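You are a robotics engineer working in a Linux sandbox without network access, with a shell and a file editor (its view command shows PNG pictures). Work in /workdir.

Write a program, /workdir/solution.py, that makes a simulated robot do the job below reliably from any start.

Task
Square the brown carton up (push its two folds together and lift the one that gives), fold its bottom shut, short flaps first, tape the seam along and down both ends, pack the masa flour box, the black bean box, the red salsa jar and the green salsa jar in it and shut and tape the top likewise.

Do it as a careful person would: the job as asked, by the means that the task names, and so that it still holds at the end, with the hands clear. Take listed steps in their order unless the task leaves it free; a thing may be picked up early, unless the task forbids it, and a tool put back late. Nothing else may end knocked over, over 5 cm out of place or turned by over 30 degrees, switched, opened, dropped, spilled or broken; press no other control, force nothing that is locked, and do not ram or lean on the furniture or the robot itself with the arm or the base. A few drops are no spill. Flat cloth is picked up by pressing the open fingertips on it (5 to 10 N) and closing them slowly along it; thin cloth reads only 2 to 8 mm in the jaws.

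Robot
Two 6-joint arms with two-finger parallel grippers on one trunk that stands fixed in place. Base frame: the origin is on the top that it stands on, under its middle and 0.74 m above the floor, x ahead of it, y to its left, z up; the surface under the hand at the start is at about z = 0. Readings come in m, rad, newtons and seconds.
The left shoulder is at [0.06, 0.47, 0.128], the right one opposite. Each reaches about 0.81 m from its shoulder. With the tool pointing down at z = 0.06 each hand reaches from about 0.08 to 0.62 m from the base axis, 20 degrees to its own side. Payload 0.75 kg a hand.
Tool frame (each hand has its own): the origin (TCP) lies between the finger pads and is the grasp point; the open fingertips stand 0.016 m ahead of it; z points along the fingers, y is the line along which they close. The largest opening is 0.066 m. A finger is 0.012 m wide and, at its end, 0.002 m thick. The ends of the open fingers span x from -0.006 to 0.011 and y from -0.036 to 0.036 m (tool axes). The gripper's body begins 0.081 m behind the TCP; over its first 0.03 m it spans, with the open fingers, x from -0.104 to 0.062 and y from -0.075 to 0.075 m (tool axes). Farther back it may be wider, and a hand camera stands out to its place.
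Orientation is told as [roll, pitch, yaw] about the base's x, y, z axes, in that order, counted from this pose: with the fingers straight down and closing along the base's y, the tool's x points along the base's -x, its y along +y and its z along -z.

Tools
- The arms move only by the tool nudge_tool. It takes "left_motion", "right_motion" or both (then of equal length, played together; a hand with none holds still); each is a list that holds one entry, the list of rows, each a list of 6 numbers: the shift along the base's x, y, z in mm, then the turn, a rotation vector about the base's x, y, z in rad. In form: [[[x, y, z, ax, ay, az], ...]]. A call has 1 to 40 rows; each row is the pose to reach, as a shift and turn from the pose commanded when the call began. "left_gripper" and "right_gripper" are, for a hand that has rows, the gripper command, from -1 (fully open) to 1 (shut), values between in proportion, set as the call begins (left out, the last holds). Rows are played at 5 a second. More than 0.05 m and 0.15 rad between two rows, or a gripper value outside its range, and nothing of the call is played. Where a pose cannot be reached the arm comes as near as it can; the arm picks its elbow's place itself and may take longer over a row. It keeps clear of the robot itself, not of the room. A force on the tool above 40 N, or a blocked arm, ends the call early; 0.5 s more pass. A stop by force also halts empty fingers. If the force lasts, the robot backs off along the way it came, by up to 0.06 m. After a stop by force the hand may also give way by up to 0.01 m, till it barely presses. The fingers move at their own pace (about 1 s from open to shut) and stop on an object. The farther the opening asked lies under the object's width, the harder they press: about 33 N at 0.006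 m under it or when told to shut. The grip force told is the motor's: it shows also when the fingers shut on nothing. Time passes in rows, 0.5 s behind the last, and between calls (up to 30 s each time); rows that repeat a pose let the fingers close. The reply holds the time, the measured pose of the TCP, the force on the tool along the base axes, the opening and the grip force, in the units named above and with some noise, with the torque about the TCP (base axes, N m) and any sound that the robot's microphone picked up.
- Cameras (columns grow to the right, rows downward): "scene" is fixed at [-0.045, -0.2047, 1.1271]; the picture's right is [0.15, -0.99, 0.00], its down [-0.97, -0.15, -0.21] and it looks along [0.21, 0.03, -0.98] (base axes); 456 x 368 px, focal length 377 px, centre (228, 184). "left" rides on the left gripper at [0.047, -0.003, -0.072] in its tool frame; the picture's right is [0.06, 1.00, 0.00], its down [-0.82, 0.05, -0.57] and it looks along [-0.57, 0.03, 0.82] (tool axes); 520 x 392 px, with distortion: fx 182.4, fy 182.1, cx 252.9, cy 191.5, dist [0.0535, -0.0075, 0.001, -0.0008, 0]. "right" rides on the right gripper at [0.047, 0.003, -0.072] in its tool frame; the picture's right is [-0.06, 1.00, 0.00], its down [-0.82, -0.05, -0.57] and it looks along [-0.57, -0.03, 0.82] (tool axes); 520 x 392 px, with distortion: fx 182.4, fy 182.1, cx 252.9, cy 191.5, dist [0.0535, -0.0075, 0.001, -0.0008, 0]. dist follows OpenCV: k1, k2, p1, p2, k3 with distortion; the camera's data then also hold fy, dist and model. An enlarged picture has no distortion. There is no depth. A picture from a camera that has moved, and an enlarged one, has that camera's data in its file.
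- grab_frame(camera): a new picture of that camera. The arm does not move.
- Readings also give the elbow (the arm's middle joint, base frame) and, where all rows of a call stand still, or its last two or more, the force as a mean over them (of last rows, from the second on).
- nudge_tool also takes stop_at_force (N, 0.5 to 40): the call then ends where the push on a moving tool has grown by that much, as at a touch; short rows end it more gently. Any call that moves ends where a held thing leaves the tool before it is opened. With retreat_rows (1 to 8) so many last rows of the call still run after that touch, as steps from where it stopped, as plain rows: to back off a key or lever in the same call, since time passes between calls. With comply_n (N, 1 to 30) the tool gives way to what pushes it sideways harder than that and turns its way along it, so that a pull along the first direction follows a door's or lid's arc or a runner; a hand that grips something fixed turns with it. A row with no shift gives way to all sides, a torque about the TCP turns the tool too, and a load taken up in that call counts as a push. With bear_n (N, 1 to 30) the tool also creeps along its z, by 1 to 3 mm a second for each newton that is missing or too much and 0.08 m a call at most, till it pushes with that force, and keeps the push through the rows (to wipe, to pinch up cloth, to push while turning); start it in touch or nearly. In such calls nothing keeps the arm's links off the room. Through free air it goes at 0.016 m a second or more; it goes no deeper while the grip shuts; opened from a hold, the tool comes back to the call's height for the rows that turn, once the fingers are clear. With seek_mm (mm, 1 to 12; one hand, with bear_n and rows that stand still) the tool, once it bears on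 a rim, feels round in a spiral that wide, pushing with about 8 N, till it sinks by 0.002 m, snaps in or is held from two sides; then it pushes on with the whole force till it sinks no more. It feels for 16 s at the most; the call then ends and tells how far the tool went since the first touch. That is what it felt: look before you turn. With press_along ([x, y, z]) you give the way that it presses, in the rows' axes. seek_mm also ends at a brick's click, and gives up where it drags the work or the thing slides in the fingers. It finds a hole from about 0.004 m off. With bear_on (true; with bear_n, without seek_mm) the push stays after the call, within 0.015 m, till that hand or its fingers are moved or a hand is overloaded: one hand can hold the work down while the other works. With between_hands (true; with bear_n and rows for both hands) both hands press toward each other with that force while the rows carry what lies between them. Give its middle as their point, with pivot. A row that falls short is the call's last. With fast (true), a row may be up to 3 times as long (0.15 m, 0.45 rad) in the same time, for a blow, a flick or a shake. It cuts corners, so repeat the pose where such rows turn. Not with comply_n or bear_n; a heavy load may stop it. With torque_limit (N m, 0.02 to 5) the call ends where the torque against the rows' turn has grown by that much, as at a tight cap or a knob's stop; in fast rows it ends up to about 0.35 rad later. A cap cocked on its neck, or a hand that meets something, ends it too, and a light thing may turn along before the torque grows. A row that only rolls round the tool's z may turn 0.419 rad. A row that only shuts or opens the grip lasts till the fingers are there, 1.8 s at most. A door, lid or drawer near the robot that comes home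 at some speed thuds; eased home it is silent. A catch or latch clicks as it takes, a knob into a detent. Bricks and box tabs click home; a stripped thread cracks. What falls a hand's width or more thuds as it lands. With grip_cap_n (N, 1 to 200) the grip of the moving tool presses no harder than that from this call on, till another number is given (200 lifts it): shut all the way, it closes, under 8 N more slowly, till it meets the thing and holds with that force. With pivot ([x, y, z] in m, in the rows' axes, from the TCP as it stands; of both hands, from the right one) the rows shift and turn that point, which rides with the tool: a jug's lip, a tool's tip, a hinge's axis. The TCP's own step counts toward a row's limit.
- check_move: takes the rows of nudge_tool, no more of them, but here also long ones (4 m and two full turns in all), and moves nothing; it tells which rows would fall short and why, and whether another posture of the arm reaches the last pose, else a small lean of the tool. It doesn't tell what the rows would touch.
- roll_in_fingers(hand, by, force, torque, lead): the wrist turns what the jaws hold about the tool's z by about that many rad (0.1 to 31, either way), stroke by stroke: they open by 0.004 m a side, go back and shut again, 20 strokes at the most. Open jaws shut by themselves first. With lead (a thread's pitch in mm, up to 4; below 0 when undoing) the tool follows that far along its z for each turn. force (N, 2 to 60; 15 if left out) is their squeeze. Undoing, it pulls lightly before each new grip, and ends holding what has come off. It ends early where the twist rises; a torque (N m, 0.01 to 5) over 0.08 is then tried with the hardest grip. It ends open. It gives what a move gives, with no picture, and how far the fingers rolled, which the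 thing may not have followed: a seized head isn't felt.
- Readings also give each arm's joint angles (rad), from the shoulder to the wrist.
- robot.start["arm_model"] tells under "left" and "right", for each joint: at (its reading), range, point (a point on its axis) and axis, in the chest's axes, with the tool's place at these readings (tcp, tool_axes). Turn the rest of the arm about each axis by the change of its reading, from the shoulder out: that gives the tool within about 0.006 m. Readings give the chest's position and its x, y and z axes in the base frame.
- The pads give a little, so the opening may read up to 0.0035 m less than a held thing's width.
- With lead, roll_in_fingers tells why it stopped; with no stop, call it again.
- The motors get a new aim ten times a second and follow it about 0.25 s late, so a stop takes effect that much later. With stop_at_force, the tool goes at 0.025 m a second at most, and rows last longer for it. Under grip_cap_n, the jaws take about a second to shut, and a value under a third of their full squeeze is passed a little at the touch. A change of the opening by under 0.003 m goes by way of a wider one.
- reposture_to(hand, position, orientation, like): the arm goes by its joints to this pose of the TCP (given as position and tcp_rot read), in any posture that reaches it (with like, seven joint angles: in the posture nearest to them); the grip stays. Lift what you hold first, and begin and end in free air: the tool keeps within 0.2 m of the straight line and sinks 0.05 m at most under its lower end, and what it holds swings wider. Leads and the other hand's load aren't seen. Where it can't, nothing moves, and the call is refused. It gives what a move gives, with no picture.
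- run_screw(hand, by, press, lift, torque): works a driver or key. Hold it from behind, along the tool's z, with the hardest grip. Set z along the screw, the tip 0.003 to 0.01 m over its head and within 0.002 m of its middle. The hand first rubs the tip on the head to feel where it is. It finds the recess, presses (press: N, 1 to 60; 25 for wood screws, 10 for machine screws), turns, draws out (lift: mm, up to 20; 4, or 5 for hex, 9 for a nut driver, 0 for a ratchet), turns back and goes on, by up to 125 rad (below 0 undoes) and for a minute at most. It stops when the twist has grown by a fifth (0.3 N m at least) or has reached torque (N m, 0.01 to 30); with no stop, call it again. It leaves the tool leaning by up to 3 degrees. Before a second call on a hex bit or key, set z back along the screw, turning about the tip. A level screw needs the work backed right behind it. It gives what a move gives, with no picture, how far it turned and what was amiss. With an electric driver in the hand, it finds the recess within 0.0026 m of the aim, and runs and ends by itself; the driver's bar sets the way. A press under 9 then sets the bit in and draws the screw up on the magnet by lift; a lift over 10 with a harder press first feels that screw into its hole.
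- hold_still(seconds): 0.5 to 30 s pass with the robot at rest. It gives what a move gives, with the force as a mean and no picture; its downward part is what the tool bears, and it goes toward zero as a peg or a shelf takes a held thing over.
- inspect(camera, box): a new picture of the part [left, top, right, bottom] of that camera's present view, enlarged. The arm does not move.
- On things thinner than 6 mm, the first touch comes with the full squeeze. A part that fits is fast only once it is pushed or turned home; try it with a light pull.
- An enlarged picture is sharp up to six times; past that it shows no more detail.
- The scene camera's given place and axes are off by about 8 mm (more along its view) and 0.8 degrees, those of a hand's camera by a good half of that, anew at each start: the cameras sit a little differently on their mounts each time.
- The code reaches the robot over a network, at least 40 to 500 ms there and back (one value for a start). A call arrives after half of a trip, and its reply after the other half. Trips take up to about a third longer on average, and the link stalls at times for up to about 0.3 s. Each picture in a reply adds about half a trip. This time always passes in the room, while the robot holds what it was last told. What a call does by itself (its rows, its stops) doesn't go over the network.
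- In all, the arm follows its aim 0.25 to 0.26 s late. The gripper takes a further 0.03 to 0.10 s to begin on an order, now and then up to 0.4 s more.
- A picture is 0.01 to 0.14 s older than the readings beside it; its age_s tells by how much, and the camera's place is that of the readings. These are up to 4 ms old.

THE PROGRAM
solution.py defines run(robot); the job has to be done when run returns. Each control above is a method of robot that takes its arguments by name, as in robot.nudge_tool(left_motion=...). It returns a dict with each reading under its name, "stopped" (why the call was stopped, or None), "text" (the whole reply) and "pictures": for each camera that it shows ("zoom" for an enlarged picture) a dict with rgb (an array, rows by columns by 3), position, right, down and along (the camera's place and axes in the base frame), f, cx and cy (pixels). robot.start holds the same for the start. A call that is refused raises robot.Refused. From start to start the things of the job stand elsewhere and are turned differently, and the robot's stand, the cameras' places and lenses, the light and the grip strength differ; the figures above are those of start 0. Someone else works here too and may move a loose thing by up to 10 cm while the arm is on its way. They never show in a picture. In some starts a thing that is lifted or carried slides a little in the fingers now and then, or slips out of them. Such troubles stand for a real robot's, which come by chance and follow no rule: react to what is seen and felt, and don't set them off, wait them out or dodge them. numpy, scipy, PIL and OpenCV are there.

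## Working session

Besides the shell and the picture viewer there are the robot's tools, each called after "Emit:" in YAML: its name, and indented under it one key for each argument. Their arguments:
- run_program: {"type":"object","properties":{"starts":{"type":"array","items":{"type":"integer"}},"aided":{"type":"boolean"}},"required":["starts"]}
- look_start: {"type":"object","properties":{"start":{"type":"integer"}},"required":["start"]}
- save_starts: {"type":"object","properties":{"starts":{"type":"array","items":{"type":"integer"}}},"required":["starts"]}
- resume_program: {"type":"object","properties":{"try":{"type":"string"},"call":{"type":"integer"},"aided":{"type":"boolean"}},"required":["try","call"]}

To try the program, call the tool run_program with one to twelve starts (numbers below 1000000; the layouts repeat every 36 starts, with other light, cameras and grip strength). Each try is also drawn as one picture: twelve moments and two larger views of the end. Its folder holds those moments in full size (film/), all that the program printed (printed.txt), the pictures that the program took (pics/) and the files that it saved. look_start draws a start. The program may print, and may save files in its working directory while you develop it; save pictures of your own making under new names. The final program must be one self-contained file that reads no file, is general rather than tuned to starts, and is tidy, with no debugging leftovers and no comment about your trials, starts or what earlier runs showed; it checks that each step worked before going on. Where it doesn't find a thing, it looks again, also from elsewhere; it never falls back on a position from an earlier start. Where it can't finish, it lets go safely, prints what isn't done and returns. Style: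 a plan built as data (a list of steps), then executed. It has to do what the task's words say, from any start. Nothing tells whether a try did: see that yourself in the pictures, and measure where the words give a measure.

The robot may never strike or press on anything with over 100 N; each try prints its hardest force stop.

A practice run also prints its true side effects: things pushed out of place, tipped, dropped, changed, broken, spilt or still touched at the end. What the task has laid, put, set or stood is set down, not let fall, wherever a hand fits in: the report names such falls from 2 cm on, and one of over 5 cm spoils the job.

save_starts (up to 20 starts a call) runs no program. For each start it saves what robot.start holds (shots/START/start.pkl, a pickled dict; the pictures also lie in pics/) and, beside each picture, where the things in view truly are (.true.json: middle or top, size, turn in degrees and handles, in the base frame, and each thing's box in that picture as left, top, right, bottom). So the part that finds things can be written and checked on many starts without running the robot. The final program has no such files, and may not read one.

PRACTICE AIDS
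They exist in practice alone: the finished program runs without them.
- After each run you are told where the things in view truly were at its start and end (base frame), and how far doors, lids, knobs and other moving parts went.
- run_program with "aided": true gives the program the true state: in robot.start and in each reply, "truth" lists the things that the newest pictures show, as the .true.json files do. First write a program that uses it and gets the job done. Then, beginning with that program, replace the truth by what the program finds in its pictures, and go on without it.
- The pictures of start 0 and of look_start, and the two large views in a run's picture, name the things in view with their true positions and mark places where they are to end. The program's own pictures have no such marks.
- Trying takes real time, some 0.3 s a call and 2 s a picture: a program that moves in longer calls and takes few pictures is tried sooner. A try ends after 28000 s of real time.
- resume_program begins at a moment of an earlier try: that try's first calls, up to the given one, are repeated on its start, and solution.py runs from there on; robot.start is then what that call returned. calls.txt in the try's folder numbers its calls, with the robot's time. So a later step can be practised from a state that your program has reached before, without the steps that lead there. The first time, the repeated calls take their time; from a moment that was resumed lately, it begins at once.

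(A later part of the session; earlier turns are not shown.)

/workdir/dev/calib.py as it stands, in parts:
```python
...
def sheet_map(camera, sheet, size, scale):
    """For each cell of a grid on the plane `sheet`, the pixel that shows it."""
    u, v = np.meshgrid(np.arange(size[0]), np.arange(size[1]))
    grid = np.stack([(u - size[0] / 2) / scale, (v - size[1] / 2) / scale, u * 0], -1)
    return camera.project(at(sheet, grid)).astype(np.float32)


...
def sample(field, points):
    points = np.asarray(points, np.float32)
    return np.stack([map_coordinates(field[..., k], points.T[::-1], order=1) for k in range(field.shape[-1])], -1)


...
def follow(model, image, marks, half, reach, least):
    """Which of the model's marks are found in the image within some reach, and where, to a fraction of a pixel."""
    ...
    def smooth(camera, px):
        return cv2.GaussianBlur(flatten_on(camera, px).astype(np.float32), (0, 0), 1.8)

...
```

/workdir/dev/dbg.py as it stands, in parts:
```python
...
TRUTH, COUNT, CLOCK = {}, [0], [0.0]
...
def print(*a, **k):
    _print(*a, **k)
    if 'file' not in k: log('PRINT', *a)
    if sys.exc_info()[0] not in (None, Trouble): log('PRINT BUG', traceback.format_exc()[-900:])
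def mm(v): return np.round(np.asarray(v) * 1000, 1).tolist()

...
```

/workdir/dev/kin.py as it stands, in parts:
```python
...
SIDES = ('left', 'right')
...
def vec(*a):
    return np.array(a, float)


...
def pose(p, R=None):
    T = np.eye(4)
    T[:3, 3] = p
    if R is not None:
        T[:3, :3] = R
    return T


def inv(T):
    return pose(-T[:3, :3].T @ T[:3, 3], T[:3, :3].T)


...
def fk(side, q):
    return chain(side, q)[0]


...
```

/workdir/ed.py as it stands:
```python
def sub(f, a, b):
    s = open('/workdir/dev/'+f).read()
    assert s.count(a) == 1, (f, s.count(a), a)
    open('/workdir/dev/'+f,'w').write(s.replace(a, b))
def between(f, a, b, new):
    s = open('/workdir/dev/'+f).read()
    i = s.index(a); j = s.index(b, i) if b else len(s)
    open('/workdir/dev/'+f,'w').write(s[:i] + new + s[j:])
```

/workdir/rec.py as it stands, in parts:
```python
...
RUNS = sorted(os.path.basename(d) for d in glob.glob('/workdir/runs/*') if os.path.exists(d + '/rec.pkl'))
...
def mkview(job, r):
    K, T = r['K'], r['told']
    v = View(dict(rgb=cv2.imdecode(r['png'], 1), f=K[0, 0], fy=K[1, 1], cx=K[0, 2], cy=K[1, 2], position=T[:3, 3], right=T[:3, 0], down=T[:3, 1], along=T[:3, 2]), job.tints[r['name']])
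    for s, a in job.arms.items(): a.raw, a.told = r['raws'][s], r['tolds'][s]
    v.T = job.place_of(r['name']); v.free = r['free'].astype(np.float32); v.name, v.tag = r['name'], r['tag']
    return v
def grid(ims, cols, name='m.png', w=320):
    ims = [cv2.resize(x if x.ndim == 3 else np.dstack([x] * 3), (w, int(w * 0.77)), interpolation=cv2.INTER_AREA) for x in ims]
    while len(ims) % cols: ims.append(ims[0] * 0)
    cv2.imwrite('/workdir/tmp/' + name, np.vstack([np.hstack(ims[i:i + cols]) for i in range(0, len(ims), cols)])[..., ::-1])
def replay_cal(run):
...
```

```bash
cd /workdir && cat dev/calib.py dev/cam.py dev/see.py
```

```text
# ---- Calibration on the leaflet ----

def sheet_map(camera, sheet, size, scale):
    """For each cell of a grid on the plane `sheet`, the pixel that shows it."""
    u, v = np.meshgrid(np.arange(size[0]), np.arange(size[1]))
    grid = np.stack([(u - size[0] / 2) / scale, (v - size[1] / 2) / scale, u * 0], -1)
    return camera.project(at(sheet, grid)).astype(np.float32)


def flatten_on(camera, px):
    return cv2.cvtColor(cv2.remap(camera.rgb, px[..., 0], px[..., 1], cv2.INTER_CUBIC), cv2.COLOR_RGB2GRAY)


def match_sheets(a, b):
    """The homography between two flattened views, with the matches that bear it out."""
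    sift = cv2.SIFT_create(contrastThreshold=0.02)
    (ka, da), (kb, db) = (sift.detectAndCompute(cv2.normalize(g, None, 0, 255, cv2.NORM_MINMAX), None) for g in (a, b))
    if min(len(ka), len(kb)) < 10:
        return None
    pairs = [m for m, n in cv2.BFMatcher().knnMatch(da, db, k=2) if m.distance < 0.82 * n.distance]
    if len(pairs) < 10:
        return None
    pa, pb = np.float32([ka[m.queryIdx].pt for m in pairs]), np.float32([kb[m.trainIdx].pt for m in pairs])
    H, good = cv2.findHomography(pa, pb, cv2.RANSAC, 3)
    if H is None or good.sum() < 10 or not 0.3 < np.linalg.det(H[:2, :2]) < 3:
        return None
    return H, pa[good[:, 0] > 0], pb[good[:, 0] > 0]


def sample(field, points):
    points = np.asarray(points, np.float32)
    return np.stack([map_coordinates(field[..., k], points.T[::-1], order=1) for k in range(field.shape[-1])], -1)


def triangulate(cameras, pixels):
    A, b = 0, 0
    for camera, px in zip(cameras, pixels):
        d = camera.rays(px)
        across = np.eye(3) - d[..., :, None] * d[..., None, :]
        A, b = A + across, b + across @ camera.T[:3, 3]
    return np.linalg.solve(A, b[..., None])[..., 0]


def sheet_pose(middle, normal):
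    right = unit(np.cross(Z, normal))
    return pose(middle, np.column_stack([right, np.cross(-normal, right), -normal]))


def locate_sheet(scene, views, guess):
    """The leaflet's plane, from what the scene camera and the hand views see of it."""
    maps = [sheet_map(c, guess, (900, 640), 1000) for c in [scene] + views]
    flats = [flatten_on(c, m) for c, m in zip([scene] + views, maps)]
    middles, normals = [], []
    for view, px, flat in zip(views, maps[1:], flats[1:]):
        found = match_sheets(flats[0], flat)
        if found and len(found[1]) >= 15:
            P = triangulate((scene, view), (sample(maps[0], found[1]), sample(px, found[2])))
            normal = np.linalg.svd(P - P.mean(0), full_matrices=False)[2][2]
            normals.append(normal * np.sign(normal[2]))
            middles.append(P)
    if not middles:
        return None
    return sheet_pose(np.percentile(np.vstack(middles), [3, 97], axis=0).mean(0), unit(np.median(normals, 0)))


def follow(model, image, marks, half, reach, least):
    """Which of the model's marks are found in the image within some reach, and where, to a fraction of a pixel."""
    ids, places, wide = [], [], half + reach
    image = np.pad(image, wide)
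    for j, (u, v) in enumerate(marks):
        s = cv2.matchTemplate(image[v:v + 2 * wide + 1, u:u + 2 * wide + 1],
                              model[v - half:v + half + 1, u - half:u + half + 1], cv2.TM_CCOEFF_NORMED)
        b, a = np.unravel_index(s.argmax(), s.shape)
        if s.max() > least and 0 < min(a, b) and max(a, b) < 2 * reach:
            da, db = ((p[0] - p[2]) / 2 / (p[0] - 2 * p[1] + p[2] - 1e-9) for p in (s[b, a - 1:a + 2], s[b - 1:b + 2, a]))
            ids.append(j)
            places.append((u + a - reach + da, v + b - reach + db))
    return ids, np.float32(places)


def track_sheet(scene, views, sheet):
    """Marks of the leaflet: their scene pixels and, for each view, which of them it shows and where."""
    def smooth(camera, px):
        return cv2.GaussianBlur(flatten_on(camera, px).astype(np.float32), (0, 0), 1.8)

    size = (700, 540)
    base = sheet_map(scene, sheet, size, 1300)
    model = smooth(scene, base)
    marks = cv2.goodFeaturesToTrack(model[50:-50, 50:-50], 170, 0.03, 17)[:, 0].astype(int) + 50
    seen = []
    for view in views:
        px = sheet_map(view, sheet, size, 1300)
        for half, reach, least in ((26, 80, 0.7), (20, 14, 0.8), (16, 5, 0.87)):
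            ids, places = follow(model, smooth(view, px), marks, half, reach, least)
            H, good = cv2.findHomography(np.float32(marks[ids]), places, cv2.RANSAC, 2 + reach / 20) if len(ids) >= 15 else (None, None)
            if H is None or good.sum() < 30 - reach / 5:
                seen.append(None)
                break
            good = good[:, 0] > 0
            found = np.array(ids)[good], sample(px, places[good])
            px = cv2.warpPerspective(px, H, size, flags=cv2.INTER_LINEAR | cv2.WARP_INVERSE_MAP, borderValue=(-9, -9))
        else:
            seen.append(found)
    return base[marks[:, 1], marks[:, 0]], seen


def adjust(rig, scene, shots, sheet):
    """Fits the joints' zero errors and the cameras' mounts to the views of the leaflet; returns its marks' places."""
    spread = np.r_[[0.008] * 3, [0.01] * 3, 1, 1, 1, np.tile(np.r_[[0.03] * 6, [0.003] * 3, [0.005] * 3], 2)]
    first, x = {'left': 9, 'right': 21}, np.zeros(33)

    def frames(x):
        return rig.scene.T @ twist(x[:6]), sheet @ twist(vec(0, 0, x[6], x[7], x[8], 0))

    def places(x):
        S, L = frames(x)
        d = rays @ S[:3, :3].T
        return S[:3, 3] + d * ((L[:3, 3] - S[:3, 3]) @ L[:3, 2] / (d @ L[:3, 2]))[:, None]

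    def eye(x, arm, raw, view):
        k, mount = first[arm.side], rig.mounts[arm.side]
        return fk(arm.side, raw + x[k:k + 6]) @ mount @ twist(x[k + 6:k + 12]) @ inv(fk(arm.side, raw) @ mount) @ view.told

    def errors(x):
        P = places(x)
        return [(view.project(P[ids], eye(x, arm, raw, view)) - px).ravel() * 182 / view.K[0, 0] for arm, raw, view, ids, px in used]

    def misfit(x):
        return np.concatenate([e * 5.6 / np.sqrt(len(e)) for e in errors(x)] + [x / spread * 0.08])

    # The second round finds more marks, since it knows better where to look for them.
    for least in (3, 5):
        scene.T, plane = frames(x)
        for shot in shots:
            shot[2].T = eye(x, *shot)
        marks, seen = track_sheet(scene, [view for _, _, view in shots], plane)
        rays, used = scene.local_rays(marks), [shot + s for shot, s in zip(shots, seen) if s]
        for _ in shots:
            if min(sum(u[0] is arm for u in used) for arm in rig.arms.values()) < least:
                raise Trouble('the leaflet was not seen well enough to calibrate on')
            x = least_squares(misfit, x, loss='soft_l1', f_scale=0.2, x_scale=spread.clip(0, 0.03), max_nfev=25).x
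            rms = [np.sqrt(np.mean(e * e)) for e in errors(x)]
            if max(rms) < 0.8:
                break
            del used[np.argmax(rms)]
    times = np.bincount(np.concatenate([u[3] for u in used]), minlength=len(marks))
    found = places(x)[times >= 3]
    rig.scene.T = frames(x)[0]
    for side, k in first.items():
        arm = rig.arms[side]
        arm.offset, arm.lens = x[k:k + 6], twist(x[k + 6:k + 12])
        arm.goal = arm.goal + arm.offset
    return found


# Where the hand stands, how it is rolled about its line of sight, and how far that line lies off the camera's axis.
VIEWS = {
    'right': [((0.24, -0.30, 0.30), 0.0, -0.35), ((0.24, -0.42, 0.17), 0.5, 0.40), ((0.30, -0.20, 0.24), -0.4, 0.40),
              ((0.32, -0.09, 0.16), 0.5, 0.35), ((0.20, -0.10, 0.17), -0.5, -0.30), ((0.19, -0.22, 0.15), 0.1, 0.30),
              ((0.20, -0.38, 0.26), -0.3, -0.25)],
    'left': [((0.30, 0.18, 0.24), 0.0, -0.30), ((0.28, 0.02, 0.17), 0.4, -0.30), ((0.17, 0.12, 0.16), -0.4, -0.35),
             ((0.34, 0.26, 0.18), 0.5, -0.35), ((0.33, 0.10, 0.16), 0.0, 0.35), ((0.26, -0.06, 0.19), -0.5, 0.30),
             ((0.25, 0.01, 0.27), 0.5, 0.35)]}


def sighting(sight, roll, off):
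    """Tool axes for which a line of sight lies this far above the middle of the hand camera's picture."""
    return aim(sight, rot(unit(sight), roll) @ -Z) @ ry(0.607 - off)


def calibrate(job):
    """Learns the true poses of the hands and the cameras by looking at the leaflet from many postures."""
    sheet, shots = sheet_pose(vec(0.54, -0.28, 0.13), unit(vec(-2, 0, 1))), []
    job.boxes['leaflet'] = (pose((0.68, -0.28, 0.04), ry(0.55)), vec(0.23, 0.31, 0.3, 0))
    job.boxes['unseen things'] = (pose((0.3, -0.15, 0)), vec(0.4, 0.45, 0.078, 0))
    job.rest()
    scene = job.look('scene', at(sheet, corners(0, vec(0.32, 0.22, 0.04))))
    for arm in (job.right, job.left):
        for i, (point, roll, off) in enumerate(VIEWS[arm.side]):
            q = ik(arm.side, pose(point, sighting(sheet[:3, 3] - point - 0.06 * Z, roll, off)))
            if margin(q) > 0.08:
                job.travel(arm, q)
                shots.append((arm, arm.raw, job.look(arm.side, at(sheet, corners(0, vec(0.27, 0.19, 0))))))
            if arm is job.right and i in (2, 6):
                found = locate_sheet(scene, [view for _, _, view in shots], sheet)
                sheet = sheet if found is None else found
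        job.rest()
    marks = adjust(job, job.look('scene', at(sheet, corners(0, vec(0.24, 0.18, 0)))), shots, sheet)
    normal = np.linalg.svd(marks - marks.mean(0))[2][2]
    sheet = sheet_pose(marks.mean(0), normal * np.sign(normal[2]))
    across = at(inv(sheet), marks)[:, 0]
    sheet = sheet @ pose(((across.min() + across.max()) / 2, (0.133 - sheet[2, 3]) / sheet[2, 1], 0.03))
    job.boxes['leaflet'] = (sheet, vec(0.215, 0.16, 0.03, 0))
    job.pieces['leaflet'] = np.array([at(sheet, corners((x, y, -0.03), vec(0.07, 0.08, 0))) for x in (-0.14, 0, 0.14) for y in (-0.08, 0.08)])


# ---- Pictures ----

class Camera:
    """A picture with its lens and its place (columns of T: right, down, along)."""

    def __init__(self, pic, T=None):
        self.rgb = pic.get('rgb')
        self.K = np.array([[pic['f'], 0, pic['cx']], [0, pic.get('fy', pic['f']), pic['cy']], [0, 0, 1]])
        self.dist = np.array(pic.get('dist', np.zeros(5)), float)
        R = Rot.from_matrix(np.column_stack([pic['right'], pic['down'], pic['along']])).as_matrix()
        self.told = pose(pic['position'], R)
        self.T = self.told if T is None else T

    def project(self, points, T=None):
        p = at(inv(self.T if T is None else T), points)
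        x, y = np.moveaxis(p[..., :2] / np.maximum(p[..., 2:], 1e-3), -1, 0)
        k1, k2, p1, p2, _ = self.dist
        r = np.minimum(x * x + y * y, 4.0)
        s = 1 + k1 * r + k2 * r * r
        u = x * s + 2 * p1 * x * y + p2 * (r + 2 * x * x)
        v = y * s + p1 * (r + 2 * y * y) + 2 * p2 * x * y
        return np.stack([self.K[0, 0] * u + self.K[0, 2], self.K[1, 1] * v + self.K[1, 2]], -1) - 0.5

    def local_rays(self, px):
        px = np.asarray(px, float) + 0.5
        n = cv2.undistortPointsIter(px.reshape(-1, 1, 2), self.K, self.dist, None, None, (3, 30, 1e-6)).reshape(px.shape)
        d = np.concatenate([n, np.ones(px.shape[:-1] + (1,))], -1)
        return d / np.linalg.norm(d, axis=-1, keepdims=True)

    def rays(self, px):
        return self.local_rays(px) @ self.T[:3, :3].T


def ramp(x, middle, width):
    return np.clip((x - middle) / width + 0.5, 0, 1)


# Colours, told by the logarithms of red over green (u) and of green over blue (v), counted from the table's.
COLOURS = {
    'card': lambda u, v: ramp(u + 0.5 * v, 0.145, 0.09) * ramp(u - 0.4 * v, 0.02, 0.04) * ramp(v - 0.4 * u, -0.02, 0.05),
    'yellow': lambda u, v: ramp(v, 0.36, 0.2) * ramp(0.5 * v - u, 0, 0.05) * ramp(u, -0.1, 0.06),
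    'gold': lambda u, v: ramp(v, 0.22, 0.12) * ramp(0.5 * v - u, 0, 0.05) * ramp(u, -0.07, 0.06),
    'blue': lambda u, v: ramp(-u - v, 0.48, 0.2),
    'red': lambda u, v: ramp(u - v, 0.2, 0.15) * ramp(u, 0.3, 0.1),
    'red or orange': lambda u, v: ramp(u, 0.29, 0.08),
}


def tint(rgb):
    return -np.diff(np.log(rgb + np.float32(3)), axis=-1)


def table_tint(camera):
    """The table's colour, as this camera renders it."""
    grid = np.stack(np.meshgrid(np.arange(0, 0.6, 0.01), np.arange(-0.5, 0.7, 0.01), [0]), -1).reshape(-1, 3)
    px = camera.project(grid).round().astype(int)
    px = px[((px >= 0) & (px < camera.rgb.shape[1::-1])).all(1)]
    rgb = camera.rgb[px[:, 1], px[:, 0]]
    return np.median(tint(rgb[(rgb.min(1) > 70) & (rgb.max(1) < 235)]), 0)


class View(Camera):
    """A picture with its colours set against the table's."""

    def __init__(self, pic, table):
        super().__init__(pic)
        rgb = cv2.GaussianBlur(self.rgb.astype(np.float32), (0, 0), 0.8)
        self.light, self.glare = rgb.max(2), ramp(rgb[..., 1], 244, 16)
        plain = tint(rgb[(rgb.min(2) > 50) & (self.light < 235)][::7])
        for reach in (0.06, 0.04):
            near = plain[np.linalg.norm(plain - table, axis=1) < reach]
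            table = np.median(near, 0) if len(near) > 1500 else table
        self.tint = (tint(rgb) - table + self.glare[..., None] * vec(0.06, 0.12)).astype(np.float32)
        self.free = np.ones_like(self.light)

    def hide(self, points, radii):
        """Notes that the table cannot be seen behind these balls."""
        for px, r in zip(self.project(points), self.K[0, 0] * radii / at(inv(self.T), points)[:, 2]):
            cv2.circle(self.free, tuple(px.round().astype(int).tolist()), int(r), 0.0, -1)

    def evidence(self, colour):
        """1 where the colour is, -1 where the table shows, and little where something else may hide either."""
        share = COLOURS[colour](*self.tint.transpose(2, 0, 1)) * ramp(self.light, 22, 12)
        off = np.linalg.norm(self.tint, axis=2)
        table = np.maximum(ramp(-off, -0.2, 0.1) * ramp(self.light, 115, 40), ramp(-off, -0.09, 0.04) * ramp(self.light, 50, 20))
        return share - (1 - share) * (0.12 + 0.88 * table * self.free * (1 - 0.7 * self.glare))

    def outline(self, pieces):
        """1 inside the picture of some convex pieces, each given by its corners."""
        mask = np.zeros(self.rgb.shape[:2], np.float32)
        ahead = ((pieces - self.T[:3, 3]) @ self.T[:3, 2]).min(1) > 0.01
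        for px in (self.project(pieces[ahead]).clip(-4000, 4000) * 16).round().astype(np.int32):
            cv2.fillConvexPoly(mask, cv2.convexHull(px), 1.0, cv2.LINE_8, 4)
        return mask


class Sight:
    """The evidence for one colour in several views, to which shapes are fitted. A shape turns numbers into convex pieces."""

    def __init__(self, views, colour, lookalikes=()):
        self.views, self.maps = views, [view.evidence(colour) for view in views]
        for view, m in zip(views, self.maps):
            for pieces in lookalikes:
                m[(cv2.dilate(view.outline(pieces), np.ones((7, 7))) > 0) & (m > -0.12)] = -0.05

    def score(self, pieces):
        return sum(float(m.ravel() @ view.outline(pieces).ravel()) for view, m in zip(self.views, self.maps))

    def fit(self, shape, start, steps, doubt=0.0):
        """The numbers for which the shape covers the colour best; `doubt` is the cost of straying from the start."""
        start, steps = np.array(start, float), np.array(steps, float)
        x, edge = np.zeros(len(start)), np.sqrt(max(self.score(shape(start)), 400))
        for size in (1.0, -0.5, 0.2):
            simplex = x + size * np.eye(len(x) + 1, len(x), -1)
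            x = minimize(lambda x: edge * np.sum(doubt * x * x) - self.score(shape(start + x * steps)), x, method='Nelder-Mead',
                         options=dict(initial_simplex=simplex, xatol=0.04, fatol=1e9, maxfev=50 * len(x), adaptive=True)).x
        return start + x * steps

    def search(self, shape, height, size, turns):
        """The likeliest places (x, y, turn) on the table for a shape whose top has this height and about this width."""
        grid = np.stack(np.meshgrid(np.arange(-0.06, 0.62, 0.005), np.arange(-0.62, 0.82, 0.005), [height]), -1)[:, :, 0]
        total = 0
        for view, m in zip(self.views, self.maps):
            px = view.project(grid).astype(np.float32)
            total = total + cv2.remap(m, px[..., 0], px[..., 1], cv2.INTER_NEAREST) * ((grid - view.T[:3, 3]) @ view.T[:3, 2] > 0.02)
        total = cv2.GaussianBlur(total.astype(np.float32), (0, 0), size / 0.02)
        found = []
        for _ in range(4):
            p = grid[np.unravel_index(total.argmax(), total.shape)]
            total[np.linalg.norm(grid - p, axis=2) < 0.7 * size] = -9
            starts = sorted((vec(p[0], p[1], turn) for turn in turns), key=lambda x: -self.score(shape(x)))
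            found += [self.fit(shape, x, (size / 5, size / 5, 0.2)) for x in starts[:2] if self.score(shape(x)) > 0]
        return sorted(found, key=lambda x: -self.score(shape(x)))

    def match(self, pieces):
        """From 0 to 1, how well a shape agrees with the views: no table inside it, and none of its colour round it."""
        good = bad = area = 0
        for view, m in zip(self.views, self.maps):
            inside = view.outline(pieces)
            width = int(0.12 * np.sqrt(inside.sum())) * 2 + 5
            rim = cv2.dilate(inside, np.ones((width, width))) - cv2.dilate(inside, np.ones((3, 3)))
            good += (m.clip(0) * inside).sum()
            bad += ((-m - 0.12).clip(0) * inside).sum() + (m.clip(0) * rim).sum()
            area = max(area, inside.sum())
        return max(0.0, 1 - bad / (good + 1)) * min(1.0, good / (0.4 * area + 50))
```

```bash
cd /workdir && cat dev/rig.py; cat tmp/c1.py; cat rec.py
```

```text
# ---- Moving ----

OPEN = 0.066
# For each joint: how far it sags under the arm's weight, how far it sticks (bare, and for its sag), and its N m per rad.
GIVE = vec(0, 0.0312, 0.0276, 0.108, 0.084, 0)
FRICTION = vec(0.0048, 0.0026, 0.0079, 0.0021, 0.0017, 0.0044)
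LOAD_FRICTION = vec(0, 0.52, 0.06, 0.18, 0.38, 0)
STIFFNESS = vec(70, 265, 227, 77, 99, 45)


def path_of(start, targets, speed=0.15, spin=0.6):
    """Poses at five a second on straight lines through the targets."""
    out = []
    for end in targets:
        d, a = apart(start, end)
        n = max(1, int(np.ceil(5 * max(d / speed, a / spin))))
        out += [blend(start, end, (i + 1) / n) for i in range(n)]
        start = end
    return out


class Arm:
    """What is known of one arm. Joint angles and poses are the true ones, after calibration."""

    def __init__(self, side, reading):
        self.side = side
        self.offset = np.zeros(6)
        self.lens = np.eye(4)
        self.lean = np.zeros(6)
        self.trim = np.zeros(6)
        self.holds = self.took = self.load = None
        self.burden = np.zeros(4)
        self.take(reading)
        self.resync()

    def take(self, reading):
        self.raw = np.delete(reading[self.side + '_joint angles'], 2) * SIGN[self.side]
        turn = Rot.from_euler('xyz', reading[self.side + '_tcp_rot']).as_matrix() @ DOWN
        self.told = pose(reading[self.side + '_position'], turn)
        self.gap = reading[self.side + '_finger_gap']
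        self.squeeze = reading[self.side + '_grasp_force']
        self.force = np.array(reading[self.side + '_wrist_force'])

    def sag(self, q):
        """How far the soft joints hang beyond their command; the burden is a place on the tool and a share of the hand's weight."""
        T, points, axes = chain(self.side, q)
        levers = (0.37 * vec(0, 1, 0, 0, 0, 0)[:, None] * (points[2] - points) + 0.21 * vec(0, 1, 1, 0, 0, 0)[:, None] * (points[3] - points)
                  + at(T, vec(-0.015, 0, -0.125)) - points + self.burden[3] * (at(T, self.burden[:3]) - points))
        return -np.cross(axes, levers)[:, 2] * GIVE

    def resync(self):
        """After a stop the command is the pose that the arm stands in."""
        self.cmd, self.goal, self.anchored = self.told, self.q, False
        self.lean, self.trim = np.zeros(6), np.zeros(6)

    @property
    def q(self):
        return self.raw + self.offset

    @property
    def T(self):
        return fk(self.side, self.q) @ inv(fk(self.side, self.raw)) @ self.told

    @property
    def aimed(self):
        return fk(self.side, self.goal)

    def solve(self, poses, near=None):
        """Joint angles along a path of poses."""
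        out, q = [], self.goal if near is None else near
        for T in poses:
            q = ik(self.side, T, q)
            if margin(None if q is None else q - self.offset) < 0.01:
                raise Trouble('the %s arm cannot reach %s' % (self.side, np.round(T[:3, 3], 3)))
            out.append(q)
        return out

    def pressing(self, T, force, point=(0, 0, 0.017)):
        """The pose to aim at so that the tool, held up at T, pushes with this force at one of its points."""
        q = ik(self.side, T, self.goal)
        if q is None:
            return T
        _, points, axes = chain(self.side, q)
        return fk(self.side, q + np.cross(axes, at(T, point) - points) @ force / STIFFNESS)

    def swing(self, corners):
        """Joint angles along straight lines in joint space."""
        out = []
        for start, end in zip([self.goal] + corners, corners):
            P = [fk(self.side, q) for q in np.linspace(start, end, 11)]
            d, a = np.max([apart(A, B) for A, B in zip(P, P[1:])], 0) * 10
            n = int(max(d / 0.042, a / 0.135, np.abs(end - start).max() / 0.17)) + 1
            out += list(np.linspace(start, end, n + 1)[1:])
        return out

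    def commands(self, joints):
        """Poses to command so that the joints, soft and sticky, pass through these angles."""
        out = []
        for q in joints:
            sag = self.sag(q)
            friction = FRICTION + LOAD_FRICTION * abs(sag)
            self.lean = np.clip(self.lean + 5 * (q - self.goal) / friction, -1, 1)
            self.goal = q
            out.append(fk(self.side, q - self.offset - sag + self.lean * friction + self.trim))
        return out


class Rig:
    """The robot's controls, in true poses."""

    def __init__(self, robot):
        self.robot = robot
        self.arms = {s: Arm(s, robot.start) for s in SIDES}
        self.left, self.right = self.arms['left'], self.arms['right']
        self.lenses = {name: Camera(robot.start['pictures'][name]) for name in ('scene', *SIDES)}
        self.scene = self.lenses['scene']
        self.tints = {name: table_tint(lens) for name, lens in self.lenses.items()}
        self.mounts = {s: inv(self.arms[s].told) @ self.lenses[s].told for s in SIDES}
        self.heard = ''
        self.boxes = dict(FIXTURES)

    def call(self, name, **args):
        try:
            reply = getattr(self.robot, name)(**args)
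        except self.robot.Refused as refusal:
            for arm in self.arms.values():
                arm.resync()
            raise Trouble('%s was refused (%s)' % (name, refusal))
        if 'left_position' in reply:
            for arm in self.arms.values():
                arm.take(reply)
        return reply

    def play(self, joints, gaps=None):
        """Runs the arms together through lists of joint angles."""
        n = max(len(j) for j in joints.values())
        cmds = {a: a.commands(list(j) + [j[-1]] * (n - len(j))) for a, j in joints.items()}
        rows, last = {a: [] for a in cmds}, {a: a.cmd for a in cmds}
        for i in range(n):
            steps = [apart(last[a], c[i]) for a, c in cmds.items()]
            k = int(max(max(d / 0.049, t / 0.147) for d, t in steps)) + 1
            for a, c in cmds.items():
                rows[a] += [blend(last[a], c[i], (j + 1) / k) for j in range(k)]
                last[a] = c[i]
        self.heard = ''
        for i in range(0, len(rows[a]), 40):
            args = {}
            for a, poses in rows.items():
                args[a.side + '_motion'] = [[
                    np.r_[(T[:3, 3] - a.cmd[:3, 3]) * 1000, rotvec(T[:3, :3] @ a.cmd[:3, :3].T)].round(5).tolist()
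                    for T in poses[i:i + 40]]]
                a.cmd = poses[i:i + 40][-1]
                if gaps and a in gaps:
                    args[a.side + '_gripper'] = float(1 - 2 * np.clip(gaps[a] / OPEN, 0, 1))
            reply = self.call('nudge_tool', **args)
            self.heard += reply['text']
            if reply['stopped'] or 'out of reach' in reply['text']:
                for a in rows:
                    a.resync()
                raise Trouble('a move ended early (%s)' % (reply['stopped'] or 'out of reach'))

    def move(self, arm, *targets, speed=0.15, spin=0.6):
        self.play({arm: arm.solve(path_of(arm.aimed, targets, speed, spin))})

    def move_both(self, *pairs, speed=0.15, spin=0.6):
        """The left and the right hand through pairs of targets, arriving at each pair together."""
        paths, last = {self.left: [], self.right: []}, (self.left.aimed, self.right.aimed)
        for pair in pairs:
            n = max(len(path_of(A, [B], speed, spin)) for A, B in zip(last, pair))
            for path, A, B in zip(paths.values(), last, pair):
                path += [blend(A, B, (i + 1) / n) for i in range(n)]
            last = pair
        self.play({a: a.solve(p) for a, p in paths.items()})

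    def other(self, arm):
        return self.left if arm is self.right else self.right

    def space(self, arm, without=()):
        other = self.other(arm)
        boxes = {name: box for name, box in self.boxes.items() if name not in without}
        return Space(arm.side, boxes, balls(other.side, other.goal, other.load), arm.load)

    def posture(self, arm, poses):
        """The joint angles nearest to the present ones from which the tool can pass through these poses."""
        path = [poses[0]] + path_of(poses[0], poses[1:])
        for q in sorted(postures(arm.side, poses[0]), key=lambda q: length([arm.goal, q])):
            try:
                joints = arm.solve(path, q)
            except Trouble:
                continue
            if len(joints) < 2 or np.abs(np.diff(joints, axis=0)).max() < 0.6:
                return q
        raise Trouble('the %s arm cannot reach %s' % (arm.side, np.round(poses[-1][:3, 3], 3)))

    def travel(self, arm, goal, *onward, gap=None):
        """Goes round what is in the way, to joint angles or to a pose from which the onward poses are reached."""
        q = goal if goal.ndim == 1 else self.posture(arm, [goal, *onward])
        gaps = None if gap is None else {arm: gap}
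        if gap is None and arm.anchored and np.abs(arm.goal - q).max() < 0.001:
            return
        for last in (False, False, True):
            try:
                if not arm.anchored or apart(arm.T, arm.aimed)[0] > 0.007:
                    self.anchor(arm, arm.q)
                corners, start, arm.trim = [], arm.goal, np.zeros(6)
                for end in self.space(arm).route(arm.goal, q):
                    if start[4] * end[4] < 0:
                        before, after = np.clip((start[4] - np.sign(start[4]) * vec(0.25, -0.25)) / (start[4] - end[4]), 0, 1)
                        self.play({arm: arm.swing(corners + [start + (end - start) * before])}, gaps)
                        self.anchor(arm, start + (end - start) * after)
                        corners = []
                    corners.append(end)
                    start = end
                self.play({arm: arm.swing(corners) + [q]}, gaps)
                if np.abs(arm.q - q).max() > 0.2:
                    arm.resync()
                    raise Trouble('the %s arm ended in another posture' % arm.side)
                return
            except Trouble:
                if last or (arm.load is not None and arm.gap < 0.01):
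                    raise

    def travel_both(self, pairs, gaps=(OPEN, OPEN)):
        """Each hand in turn to the first of these pairs of poses."""
        for i, arm in ((1, self.right), (0, self.left)):
            self.travel(arm, *[pair[i] for pair in pairs], gap=gaps[i])

    def anchor(self, arm, q):
        """Commands joint angles outright; this also takes the wrist through its stretched posture."""
        arm.trim = np.zeros(6)
        T = arm.commands([q])[0]
        self.call('reposture_to', hand=arm.side, position=T[:3, 3].tolist(),
                  orientation=Rot.from_matrix(T[:3, :3] @ DOWN).as_euler('xyz').tolist(),
                  like=np.insert((q - arm.offset) * SIGN[arm.side], 2, 0).tolist())
        arm.cmd, arm.anchored = T, True

    def settle(self, *arms, within=0.0015, tries=2):
        """Takes out what the joints have fallen short by, in free air."""
        for _ in range(tries):
            off = [a for a in arms if apart(a.T, a.aimed)[0] > within]
            if not off:
                return
            for a in off:
                error = a.goal - a.q
                a.lean = np.where(abs(error) > 0.002, np.sign(error), a.lean)
                a.trim += np.clip(error, -0.01, 0.01) * 0.8
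            self.play({a: [a.goal] for a in off})

    def grip(self, arm, gap):
        self.play({arm: [arm.goal] * 4}, {arm: gap})

    def place_of(self, name):
        if name == 'scene':
            return self.scene.T
        return self.arms[name].T @ self.mounts[name] @ self.arms[name].lens

    def look(self, name, around):
        """A picture from a camera, enlarged to the given points."""
        lens, place = self.lenses[name], self.place_of(name)
        size = vec(*lens.rgb.shape[1::-1])
        px = np.clip(lens.project(np.reshape(around, (-1, 3)), place), 0, size)
        half = size / 2 * np.clip((np.ptp(px, axis=0) / size).max(), 1 / 6, 1)
        middle = np.clip((px.min(0) + px.max(0)) / 2, half, size - half)
        box = np.r_[middle - half, middle + half].round().astype(int).tolist()
        view = View(self.call('inspect', camera=name, box=box)['pictures']['zoom'], self.tints[name])
        view.T = self.place_of(name)
        if name == 'scene':
            for arm in self.arms.values():
                view.hide(*balls(arm.side, arm.q))
                view.hide(np.linspace(*chain(arm.side, arm.q)[1][2:4], 12), 0.03)
        return view
exec(open('/workdir/rec.py').read())
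_ls, _ts, _ms = locate_sheet, track_sheet, match_sheets
M = []
def match_sheets(a, b):
    r = _ms(a, b); M.append(0 if r is None else len(r[1])); return r
def locate_sheet(scene, views, guess):
    del M[:]
    r = _ls(scene, views, guess)
    print('  locate', M, None if r is None else (mm(r[:3, 3]), round(np.degrees(bearing(r[:3, 2]))), round(np.degrees(np.arcsin(r[2, 2])))))
    return r
def track_sheet(scene, views, sheet):
    r = _ts(scene, views, sheet); print('  track', len(r[0]), [0 if s is None else len(s[0]) for s in r[1]]); return r
for run in RUNS:
    if len(sys.argv) > 1 and not run.endswith(tuple(sys.argv[1:])): continue
    job, rec, ok = replay_cal(run)
    t = TRUTH['carton leaflet']
    print(run, ok, mm(t['centre']), round(t['yaw'] + 90), np.degrees(job.left.offset).round(1), np.degrees(job.right.offset).round(1))
"""Offline replay of dev/collect.py records (runs/086_*)."""
exec(open('/workdir/off.py').read())
RUNS = sorted(os.path.basename(d) for d in glob.glob('/workdir/runs/*') if os.path.exists(d + '/rec.pkl'))
def load(run, stage):
    cks = sorted(int(os.path.basename(f)[2:-4]) for f in glob.glob('/workdir/runs/%s/ck*.pkl' % run))
    job, _ = restore(None, run, cks[stage])
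    d = pickle.load(open('/workdir/runs/%s/rec.pkl' % run, 'rb'))
    TRUTH.clear(); TRUTH.update(d['truth'])
    return job, d['rec']
def mkview(job, r):
    K, T = r['K'], r['told']
    v = View(dict(rgb=cv2.imdecode(r['png'], 1), f=K[0, 0], fy=K[1, 1], cx=K[0, 2], cy=K[1, 2], position=T[:3, 3], right=T[:3, 0], down=T[:3, 1], along=T[:3, 2]), job.tints[r['name']])
    for s, a in job.arms.items(): a.raw, a.told = r['raws'][s], r['tolds'][s]
    v.T = job.place_of(r['name']); v.free = r['free'].astype(np.float32); v.name, v.tag = r['name'], r['tag']
    return v
def grid(ims, cols, name='m.png', w=320):
    ims = [cv2.resize(x if x.ndim == 3 else np.dstack([x] * 3), (w, int(w * 0.77)), interpolation=cv2.INTER_AREA) for x in ims]
    while len(ims) % cols: ims.append(ims[0] * 0)
    cv2.imwrite('/workdir/tmp/' + name, np.vstack([np.hstack(ims[i:i + cols]) for i in range(0, len(ims), cols)])[..., ::-1])
def replay_cal(run):
    job, rec = load(run, 0)
    it = iter([r for r in rec if r['tag'] == 'cal'])
    nxt = [next(it)]
    def look(name, around):
        r = nxt[0]; assert r['name'] == name, (r['name'], name)
        v = mkview(job, r); nxt[0] = next(it, None); return v
    def travel(arm, *a, **k):
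        if nxt[0]:
            for s, a in job.arms.items(): a.raw, a.told = nxt[0]['raws'][s], nxt[0]['tolds'][s]
    job.look, job.travel, job.rest = look, travel, lambda: None
    try: calibrate(job); ok = True
    except Trouble as t: ok = False
    del job.look, job.travel, job.rest
    return job, rec, ok
```

```bash
cd /workdir && cat > tmp/p.py <<'E'
import sys; sys.path.insert(0,'/workdir')
from ed import *
between('calib.py', "    size = (700, 540)\n    base", "\n\ndef adjust", '''    def track(view, dx, dy):
        px = sheet_map(view, sheet @ pose((dx, dy, 0)), size, 1300)
        for half, reach, least in ((26, 80, 0.7), (20, 14, 0.8), (16, 5, 0.87)):
            ids, places = follow(model, smooth(view, px), marks, half, reach, least)
            H, good = cv2.findHomography(np.float32(marks[ids]), places, cv2.RANSAC, 2 + reach / 20) if len(ids) >= 15 else (None, None)
            if H is None or good.sum() < 30 - reach / 5:
                return None
            good = good[:, 0] > 0
            found = np.array(ids)[good], sample(px, places[good])
            px = cv2.warpPerspective(px, H, size, flags=cv2.INTER_LINEAR | cv2.WARP_INVERSE_MAP, borderValue=(-9, -9))
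        return found

    size, guesses = (700, 540), ((0, 0), (0.08, 0), (-0.08, 0), (0, 0.07), (0, -0.07))
    base = sheet_map(scene, sheet, size, 1300)
    model = smooth(scene, base)
    marks = cv2.goodFeaturesToTrack(model[50:-50, 50:-50], 170, 0.03, 17)[:, 0].astype(int) + 50
    return base[marks[:, 1], marks[:, 0]], [next(filter(None, (track(view, *by) for by in guesses)), None) for view in views]
''')
sub('calib.py', "    # The second round finds more marks, since it knows better where to look for them.\n    for least in (3, 5):", "    # Each round finds more marks, since it knows better where to look for them.\n    for least in (1, 3, 5):")
E
python tmp/p.py && cat off.py | head -20 && time python tmp/c1.py
```

```text
"""Offline: restore a checkpoint and rebuild views from a run's pictures."""
import os, glob, json, pickle
os.makedirs('/workdir/tmp/off', exist_ok=True); os.chdir('/workdir/tmp/off')
_src = ''.join(open('/workdir/dev/' + f).read() for f in open('/workdir/dev/parts.txt').read().split() + ['dbg.py'])
open('/workdir/tmp/off_src', 'w').write(_src)
exec(compile(_src, '/workdir/tmp/off_src', 'exec'))
signal.alarm(0); signal.setitimer(signal.ITIMER_PROF, 0); LOGF = __import__("sys").stdout; print = _print
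def pic(run, n):
    f = glob.glob('/workdir/runs/%s*/pics/%03d_zoom.png' % (run, n))[0]
    d = json.load(open(f[:-3] + 'json')); d['rgb'] = cv2.imread(f)[..., ::-1].copy(); return d
def view_of(job, run, n):
    """Rebuilds a view; its true place is found from the told one through the arm's joints."""
    d = pic(run, n); told = Camera(d).told
    if told[2, 3] > 0.9:
        v = View(d, job.tints['scene']); v.T = job.scene.T; v.name = 'scene'; return v
    best = None
    for side in SIDES:
        a = job.arms[side]
        for q in postures(side, told @ inv(job.mounts[side])):
            c = length([q, REST[side]]) + 3 * np.linalg.norm(told[:3, 3] - SHOULDER[side]) + (0 if HINT.get(n, side) == side else 99)
  locate [155, 75, 138] ([540.2, -241.8, 159.4], -3, -36)
  locate [131, 55, 124, 91, 134, 70, 119] ([543.6, -211.6, 155.6], -2, -35)
  track 120 [95, 96, 92, 99, 106, 98, 116, 118, 108, 117, 117, 105, 110, 107]
  track 147 [115, 114, 112, 114, 125, 118, 136, 142, 134, 138, 139, 121, 132, 131]
  track 144 [112, 113, 112, 111, 125, 121, 136, 139, 132, 135, 138, 120, 130, 133]
086_start14 True [609.0, -216.0, 133.0] 2 [ 0.  -0.2  0.6  1.2  1.9 -0.9] [ 0.9 -0.1  0.1 -0.8 -0.1  2.4]
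  locate [184, 80, 130] ([535.0, -251.8, 162.0], 16, -30)
  locate [203, 106, 150, 66, 149, 108, 179] ([540.9, -254.9, 157.5], 16, -30)
  track 128 [116, 107, 111, 89, 113, 101, 112, 89, 107, 89, 72, 54, 107, 103]
  track 127 [113, 105, 110, 87, 113, 99, 112, 91, 112, 96, 83, 54, 109, 103]
  track 126 [111, 104, 108, 84, 112, 98, 111, 91, 111, 94, 82, 54, 107, 103]
086_start16 True [571.0, -289.0, 133.0] 14 [ 0.4  0.2 -0.2 -2.1 -0.3 -2. ] [-0.4 -0.1  0.3 -0.6  1.  -0.3]
  locate [172, 93, 139] ([549.0, -283.1, 129.3], -16, -33)
  locate [166, 152, 139, 144, 188, 135, 158] ([558.3, -262.5, 128.6], -13, -32)
  track 97 [80, 80, 67, 74, 78, 74, 81, 83, 74, 82, 82, 80, 73, 82]
  track 96 [80, 81, 67, 75, 78, 75, 81, 83, 74, 82, 82, 80, 74, 82]
  track 97 [80, 81, 68, 73, 78, 75, 81, 83, 74, 82, 82, 80, 74, 82]
086_start37 True [599.0, -258.0, 133.0] -15 [-0.1  0.4 -0.3  0.9  1.7 -0.9] [-0.   0.3  0.2  1.   0.2 -0.9]
  locate [262, 171, 245] ([538.1, -310.2, 161.8], 10, -32)
  locate [275, 164, 243, 61, 212, 174, 260] ([533.8, -299.3, 172.0], 9, -31)
  track 149 [115, 102, 107, 91, 124, 113, 113, 101, 99, 105, 67, 0, 106, 111]
  track 142 [113, 106, 104, 91, 130, 109, 115, 120, 128, 122, 122, 91, 122, 130]
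  track 137 [109, 103, 104, 90, 128, 105, 111, 115, 125, 118, 115, 82, 118, 125]
086_start39 True [552.0, -331.0, 133.0] 7 [ 1.1  0.2 -0.3 -2.7  1.4 -3.3] [-1.5 -0.1  0.5  4.  -0.6 -3.2]
  locate [223, 209, 206] ([530.8, -286.8, 152.6], -4, -28)
  locate [225, 214, 206, 134, 218, 208, 260] ([531.9, -276.4, 147.3], -1, -30)
  track 145 [114, 108, 110, 111, 124, 107, 117, 125, 121, 123, 93, 86, 112, 119]
  track 142 [115, 109, 113, 107, 126, 107, 118, 129, 127, 132, 110, 109, 122, 123]
  track 142 [116, 108, 112, 107, 127, 108, 120, 131, 128, 133, 110, 113, 121, 124]
086_start40 True [531.0, -300.0, 133.0] 0 [-0.1  0.6 -0.3  1.   3.2 -0.6] [ 0.7  0.2  0.  -0.7  1.4  3.3]
  locate [224, 126, 180] ([583.9, -294.2, 152.9], -19, -27)
  locate [257, 253, 245, 230, 303, 228, 299] ([594.9, -297.8, 149.8], -20, -30)
  track 132 [120, 116, 118, 112, 125, 113, 120, 131, 124, 130, 130, 123, 124, 125]
  track 130 [118, 116, 117, 115, 123, 113, 120, 129, 122, 128, 128, 121, 122, 124]
  track 134 [120, 119, 121, 116, 126, 115, 122, 132, 125, 131, 132, 125, 126, 127]
086_start41 True [574.0, -317.0, 133.0] -18 [-0.9  0.3 -0.1  2.6  0.8  1.6] [ 0.4 -0.3  0.4 -1.2  0.2  4.5]
  locate [173, 111, 178] ([462.6, -286.5, 151.8], 4, -31)
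  locate [156, 99, 143, 74, 147, 107, 167] ([466.1, -278.6, 138.2], 2, -31)
  track 159 [98, 104, 104, 97, 117, 108, 115, 122, 119, 123, 126, 111, 124, 123]
  track 158 [96, 107, 106, 97, 118, 109, 114, 133, 121, 127, 136, 115, 124, 126]
  track 160 [102, 110, 106, 101, 123, 112, 116, 136, 125, 130, 138, 115, 127, 127]
086_start42 True [479.0, -291.0, 133.0] 1 [-1.3  1.2 -1.3  0.1 -3.2 -2.9] [ 0.4  0.2  0.1 -4.8  1.  -0.8]
  locate [160, 89, 152] ([485.3, -258.0, 171.4], -11, -30)
  locate [146, 55, 122, 68, 127, 48, 85] ([494.1, -250.0, 173.1], -5, -30)
  track 137 [104, 102, 108, 87, 116, 100, 111, 123, 117, 117, 123, 103, 121, 121]
  track 136 [106, 104, 107, 83, 111, 102, 114, 118, 115, 115, 122, 103, 120, 123]
  track 137 [107, 104, 109, 81, 111, 102, 115, 118, 117, 115, 122, 103, 121, 123]
086_start43 True [531.0, -300.0, 133.0] 0 [0.3 0.1 0.1 0.4 0.8 1.3] [-0.7 -0.3 -0.   3.2 -0.8  5.4]
  locate [149, 90, 148] ([607.4, -245.8, 140.7], 0, -28)
  locate [182, 116, 168, 117, 187, 167, 219] ([608.4, -208.9, 142.0], 0, -29)
  track 160 [112, 121, 114, 125, 137, 120, 139, 142, 133, 139, 142, 124, 134, 131]
  track 164 [110, 122, 116, 121, 137, 120, 136, 152, 139, 142, 148, 132, 130, 135]
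  track 162 [110, 119, 114, 122, 134, 117, 136, 148, 136, 138, 142, 131, 128, 131]
086_start50 True [609.0, -216.0, 133.0] 2 [ 0.2 -0.2  0.7  1.3  1.8 -0.6] [ 1.  -0.1  0.1 -0.8 -0.1  2. ]
  locate [271, 180, 195] ([532.5, -280.2, 159.5], 11, -31)
  locate [283, 247, 231, 129, 266, 236, 308] ([540.2, -282.2, 154.4], 13, -31)
  track 129 [122, 109, 115, 95, 122, 111, 124, 119, 122, 103, 110, 74, 125, 115]
  track 131 [124, 110, 117, 100, 124, 113, 126, 121, 127, 112, 113, 76, 128, 119]
  track 132 [125, 111, 118, 101, 125, 114, 127, 122, 128, 114, 115, 80, 127, 120]
086_start52 True [571.0, -288.0, 133.0] 14 [ 0.4 -0.   0.  -2.2 -0.3 -2. ] [-0.2 -0.1  0.3 -0.6  1.   0.1]
real	2m26.998s
user	2m51.:00s
sys	0m9.483s
```

```bash
cd /workdir && nproc && cat > tmp/c2.py <<'E'
exec(open('/workdir/rec.py').read())
_load = load
rng = np.random.default_rng(int(sys.argv[1]))
D = {}
def load(run, stage):
    job, rec = _load(run, stage)
    for s in SIDES: D[s] = rng.choice([-1, 1], 6) * vec(0.015, 0.015, 0.015, 0.06, 0.06, 0.06)
    for r in rec:
        r['raws'], r['tolds'] = dict(r['raws']), dict(r['tolds'])
        for s in SIDES:
            M = fk(s, r['raws'][s] + D[s]) @ inv(fk(s, r['raws'][s]))
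            r['raws'][s] = r['raws'][s] + D[s]; r['tolds'][s] = M @ r['tolds'][s]
            if r['name'] == s: r['told'] = M @ r['told']
    return job, rec
_ts = track_sheet
def track_sheet(scene, views, sheet):
    r = _ts(scene, views, sheet); N.append(sum(s is not None for s in r[1])); return r
for run in RUNS[int(sys.argv[1])::3]:
    N = []
    job, rec, ok = replay_cal(run)
    print(run, ok, N, np.degrees(job.left.offset + D['left']).round(1), np.degrees(job.right.offset + D['right']).round(1))
E
for i in 0 1 2; do python tmp/c2.py $i & done; wait
```

```text
2
086_start16 True [14, 14, 14] [ 0.4  0.2 -0.2 -2.1 -0.3 -2.1] [-0.4 -0.1  0.3 -0.6  1.  -0.4]
086_start40 True [12, 14, 14] [-0.1  0.6 -0.3  1.   3.2 -0.5] [ 0.7  0.2  0.  -0.7  1.4  3.3]
086_start43 True [14, 14, 14] [0.3 0.1 0.1 0.4 0.8 1.2] [-0.6 -0.3 -0.   3.2 -0.8  5.4]
086_start37 True [12, 14, 14] [-0.1  0.4 -0.3  0.9  1.7 -0.9] [-0.   0.3  0.2  1.   0.2 -0.9]
086_start41 True [14, 14, 14] [-0.9  0.3 -0.1  2.6  0.8  1.6] [ 0.4 -0.3  0.4 -1.2  0.2  4.5]
086_start50 True [14, 14, 14] [ 0.2 -0.2  0.7  1.3  1.8 -0.7] [ 1.  -0.1  0.1 -0.8 -0.1  2.1]
086_start14 True [14, 14, 14] [ 0.  -0.2  0.6  1.2  1.9 -1. ] [ 1.  -0.1  0.1 -0.8 -0.1  2.5]
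086_start39 True [12, 14, 14] [ 1.1  0.2 -0.3 -2.7  1.4 -3.3] [-1.5 -0.1  0.5  4.  -0.6 -3.3]
086_start42 True [11, 14, 14] [-1.3  1.2 -1.3  0.1 -3.2 -2.9] [ 0.4  0.2  0.  -4.8  1.  -0.7]
086_start52 True [12, 14, 14] [ 0.4 -0.   0.  -2.2 -0.3 -2.1] [-0.2 -0.1  0.3 -0.6  1.   0.2]
```

```bash
cd /workdir && cat > tmp/s1.py <<'E'
exec(open('/workdir/rec.py').read())
job, rec = load('086_start16', 1)
print([ (r['tag'], r['name']) for r in rec if r['tag'] != 'cal'])
vs = [mkview(job, r) for r in rec if r['tag'] != 'cal']
print({k: (mm(v['centre']), round(v['yaw'])) for k, v in TRUTH.items()})
ims = []
for v in vs:
    im = v.rgb.copy(); cv2.putText(im, v.tag, (5, 40), 0, 1.2, (255, 0, 0), 2); ims.append(im)
grid(ims, 3, w=480)
E
python tmp/s1.py
```

```text
[('scene', 'scene'), ('S0', 'left'), ('S3', 'left'), ('Wl0', 'left'), ('Wl1', 'left'), ('S1', 'right'), ('S4', 'right'), ('Wr0', 'right'), ('Wr1', 'right')]Traceback (most recent call last):
  File "/workdir/tmp/s1.py", line 5, in <module>
    print({k: (mm(v['centre']), round(v['yaw'])) for k, v in TRUTH.items()})
                  ~^^^^^^^^^^
KeyError: 'centre'
```

```bash
cd /workdir && sed -i "s/^print({k: .*/print(TRUTH)/" tmp/s1.py && python tmp/s1.py | cut -c1-1800
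```

```text
[('scene', 'scene'), ('S0', 'left'), ('S3', 'left'), ('Wl0', 'left'), ('Wl1', 'left'), ('S1', 'right'), ('S4', 'right'), ('Wr0', 'right'), ('Wr1', 'right')]
{'masa flour box': {'name': 'masa flour box', 'centre': [0.346, -0.14, 0.038], 'size': [0.085, 0.045, 0.075], 'yaw': 103.0, 'tilt': 0, 'foot_top_z': [0.0, 0.075], 'n': 59}, 'inside': {'name': 'brown carton inside', 'top': [0.038, -0.266, 0.079], 'size': [0.198, 0.138], 'yaw': -81.0, 'n': 59}, 'black bean box': {'name': 'black bean box', 'centre': [0.239, 0.041, 0.033], 'size': [0.07, 0.04, 0.065], 'yaw': -162.0, 'tilt': 0, 'foot_top_z': [0.0, 0.065], 'n': 59}, 'red salsa jar': {'name': 'red salsa jar', 'centre': [0.044, -0.085, 0.036], 'size': [0.054, 0.054, 0.072], 'yaw': -89.0, 'tilt': 0, 'foot_top_z': [0.0, 0.072], 'n': 59}, 'green salsa jar': {'name': 'green salsa jar', 'centre': [0.331, -0.004, 0.036], 'size': [0.054, 0.054, 0.072], 'yaw': 170.0, 'tilt': 0, 'foot_top_z': [0.0, 0.072], 'n': 59}, 'red tape gun': {'name': 'red tape gun', 'centre': [0.325, -0.411, 0.029], 'size': [0.307, 0.125, 0.058], 'yaw': -84.0, 'tilt': 0, 'foot_top_z': [0.0, 0.058], 'handles': [[0.297, -0.321, 0.029]], 'n': 59}, 'back top flap': {'name': 'brown carton back top flap', 'centre': [0.194, -0.392, 0.011], 'handles': [[0.224, -0.388, 0.011]], 'moves': 'turns', 'axis': [-0.16, 0.99, 0.0], 'pivot': [0.157, -0.398, 0.011], 'now': 0.0, 'shut_open': [90.0, 0.0], 'n': 59}, 'back wall': {'name': 'brown carton back wall', 'centre': [0.107, -0.407, 0.011], 'moves': 'turns', 'axis': [-0.99, -0.16, 0.0], 'pivot': [0.123, -0.51, 0.009], 'now': 178.0, 'shut_open': [90.0, 0.0], 'n': 59}, 'front top flap': {'name': 'brown carton front top flap', 'centre': [0.17, -0.244, 0.002], 'handles': [[0.2, -0.24, 0.002]], 'moves': 'turns', 'axis':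 [0.16, -0.99, 0.0], 'pivot': [0.132, -0.251, 0.002], 'now': 0.0, 'shut_open': [90.0, 0.0], 'n': 59}, 'left top flap': {'name': 'brown carton left top flap', 'centre': 
```

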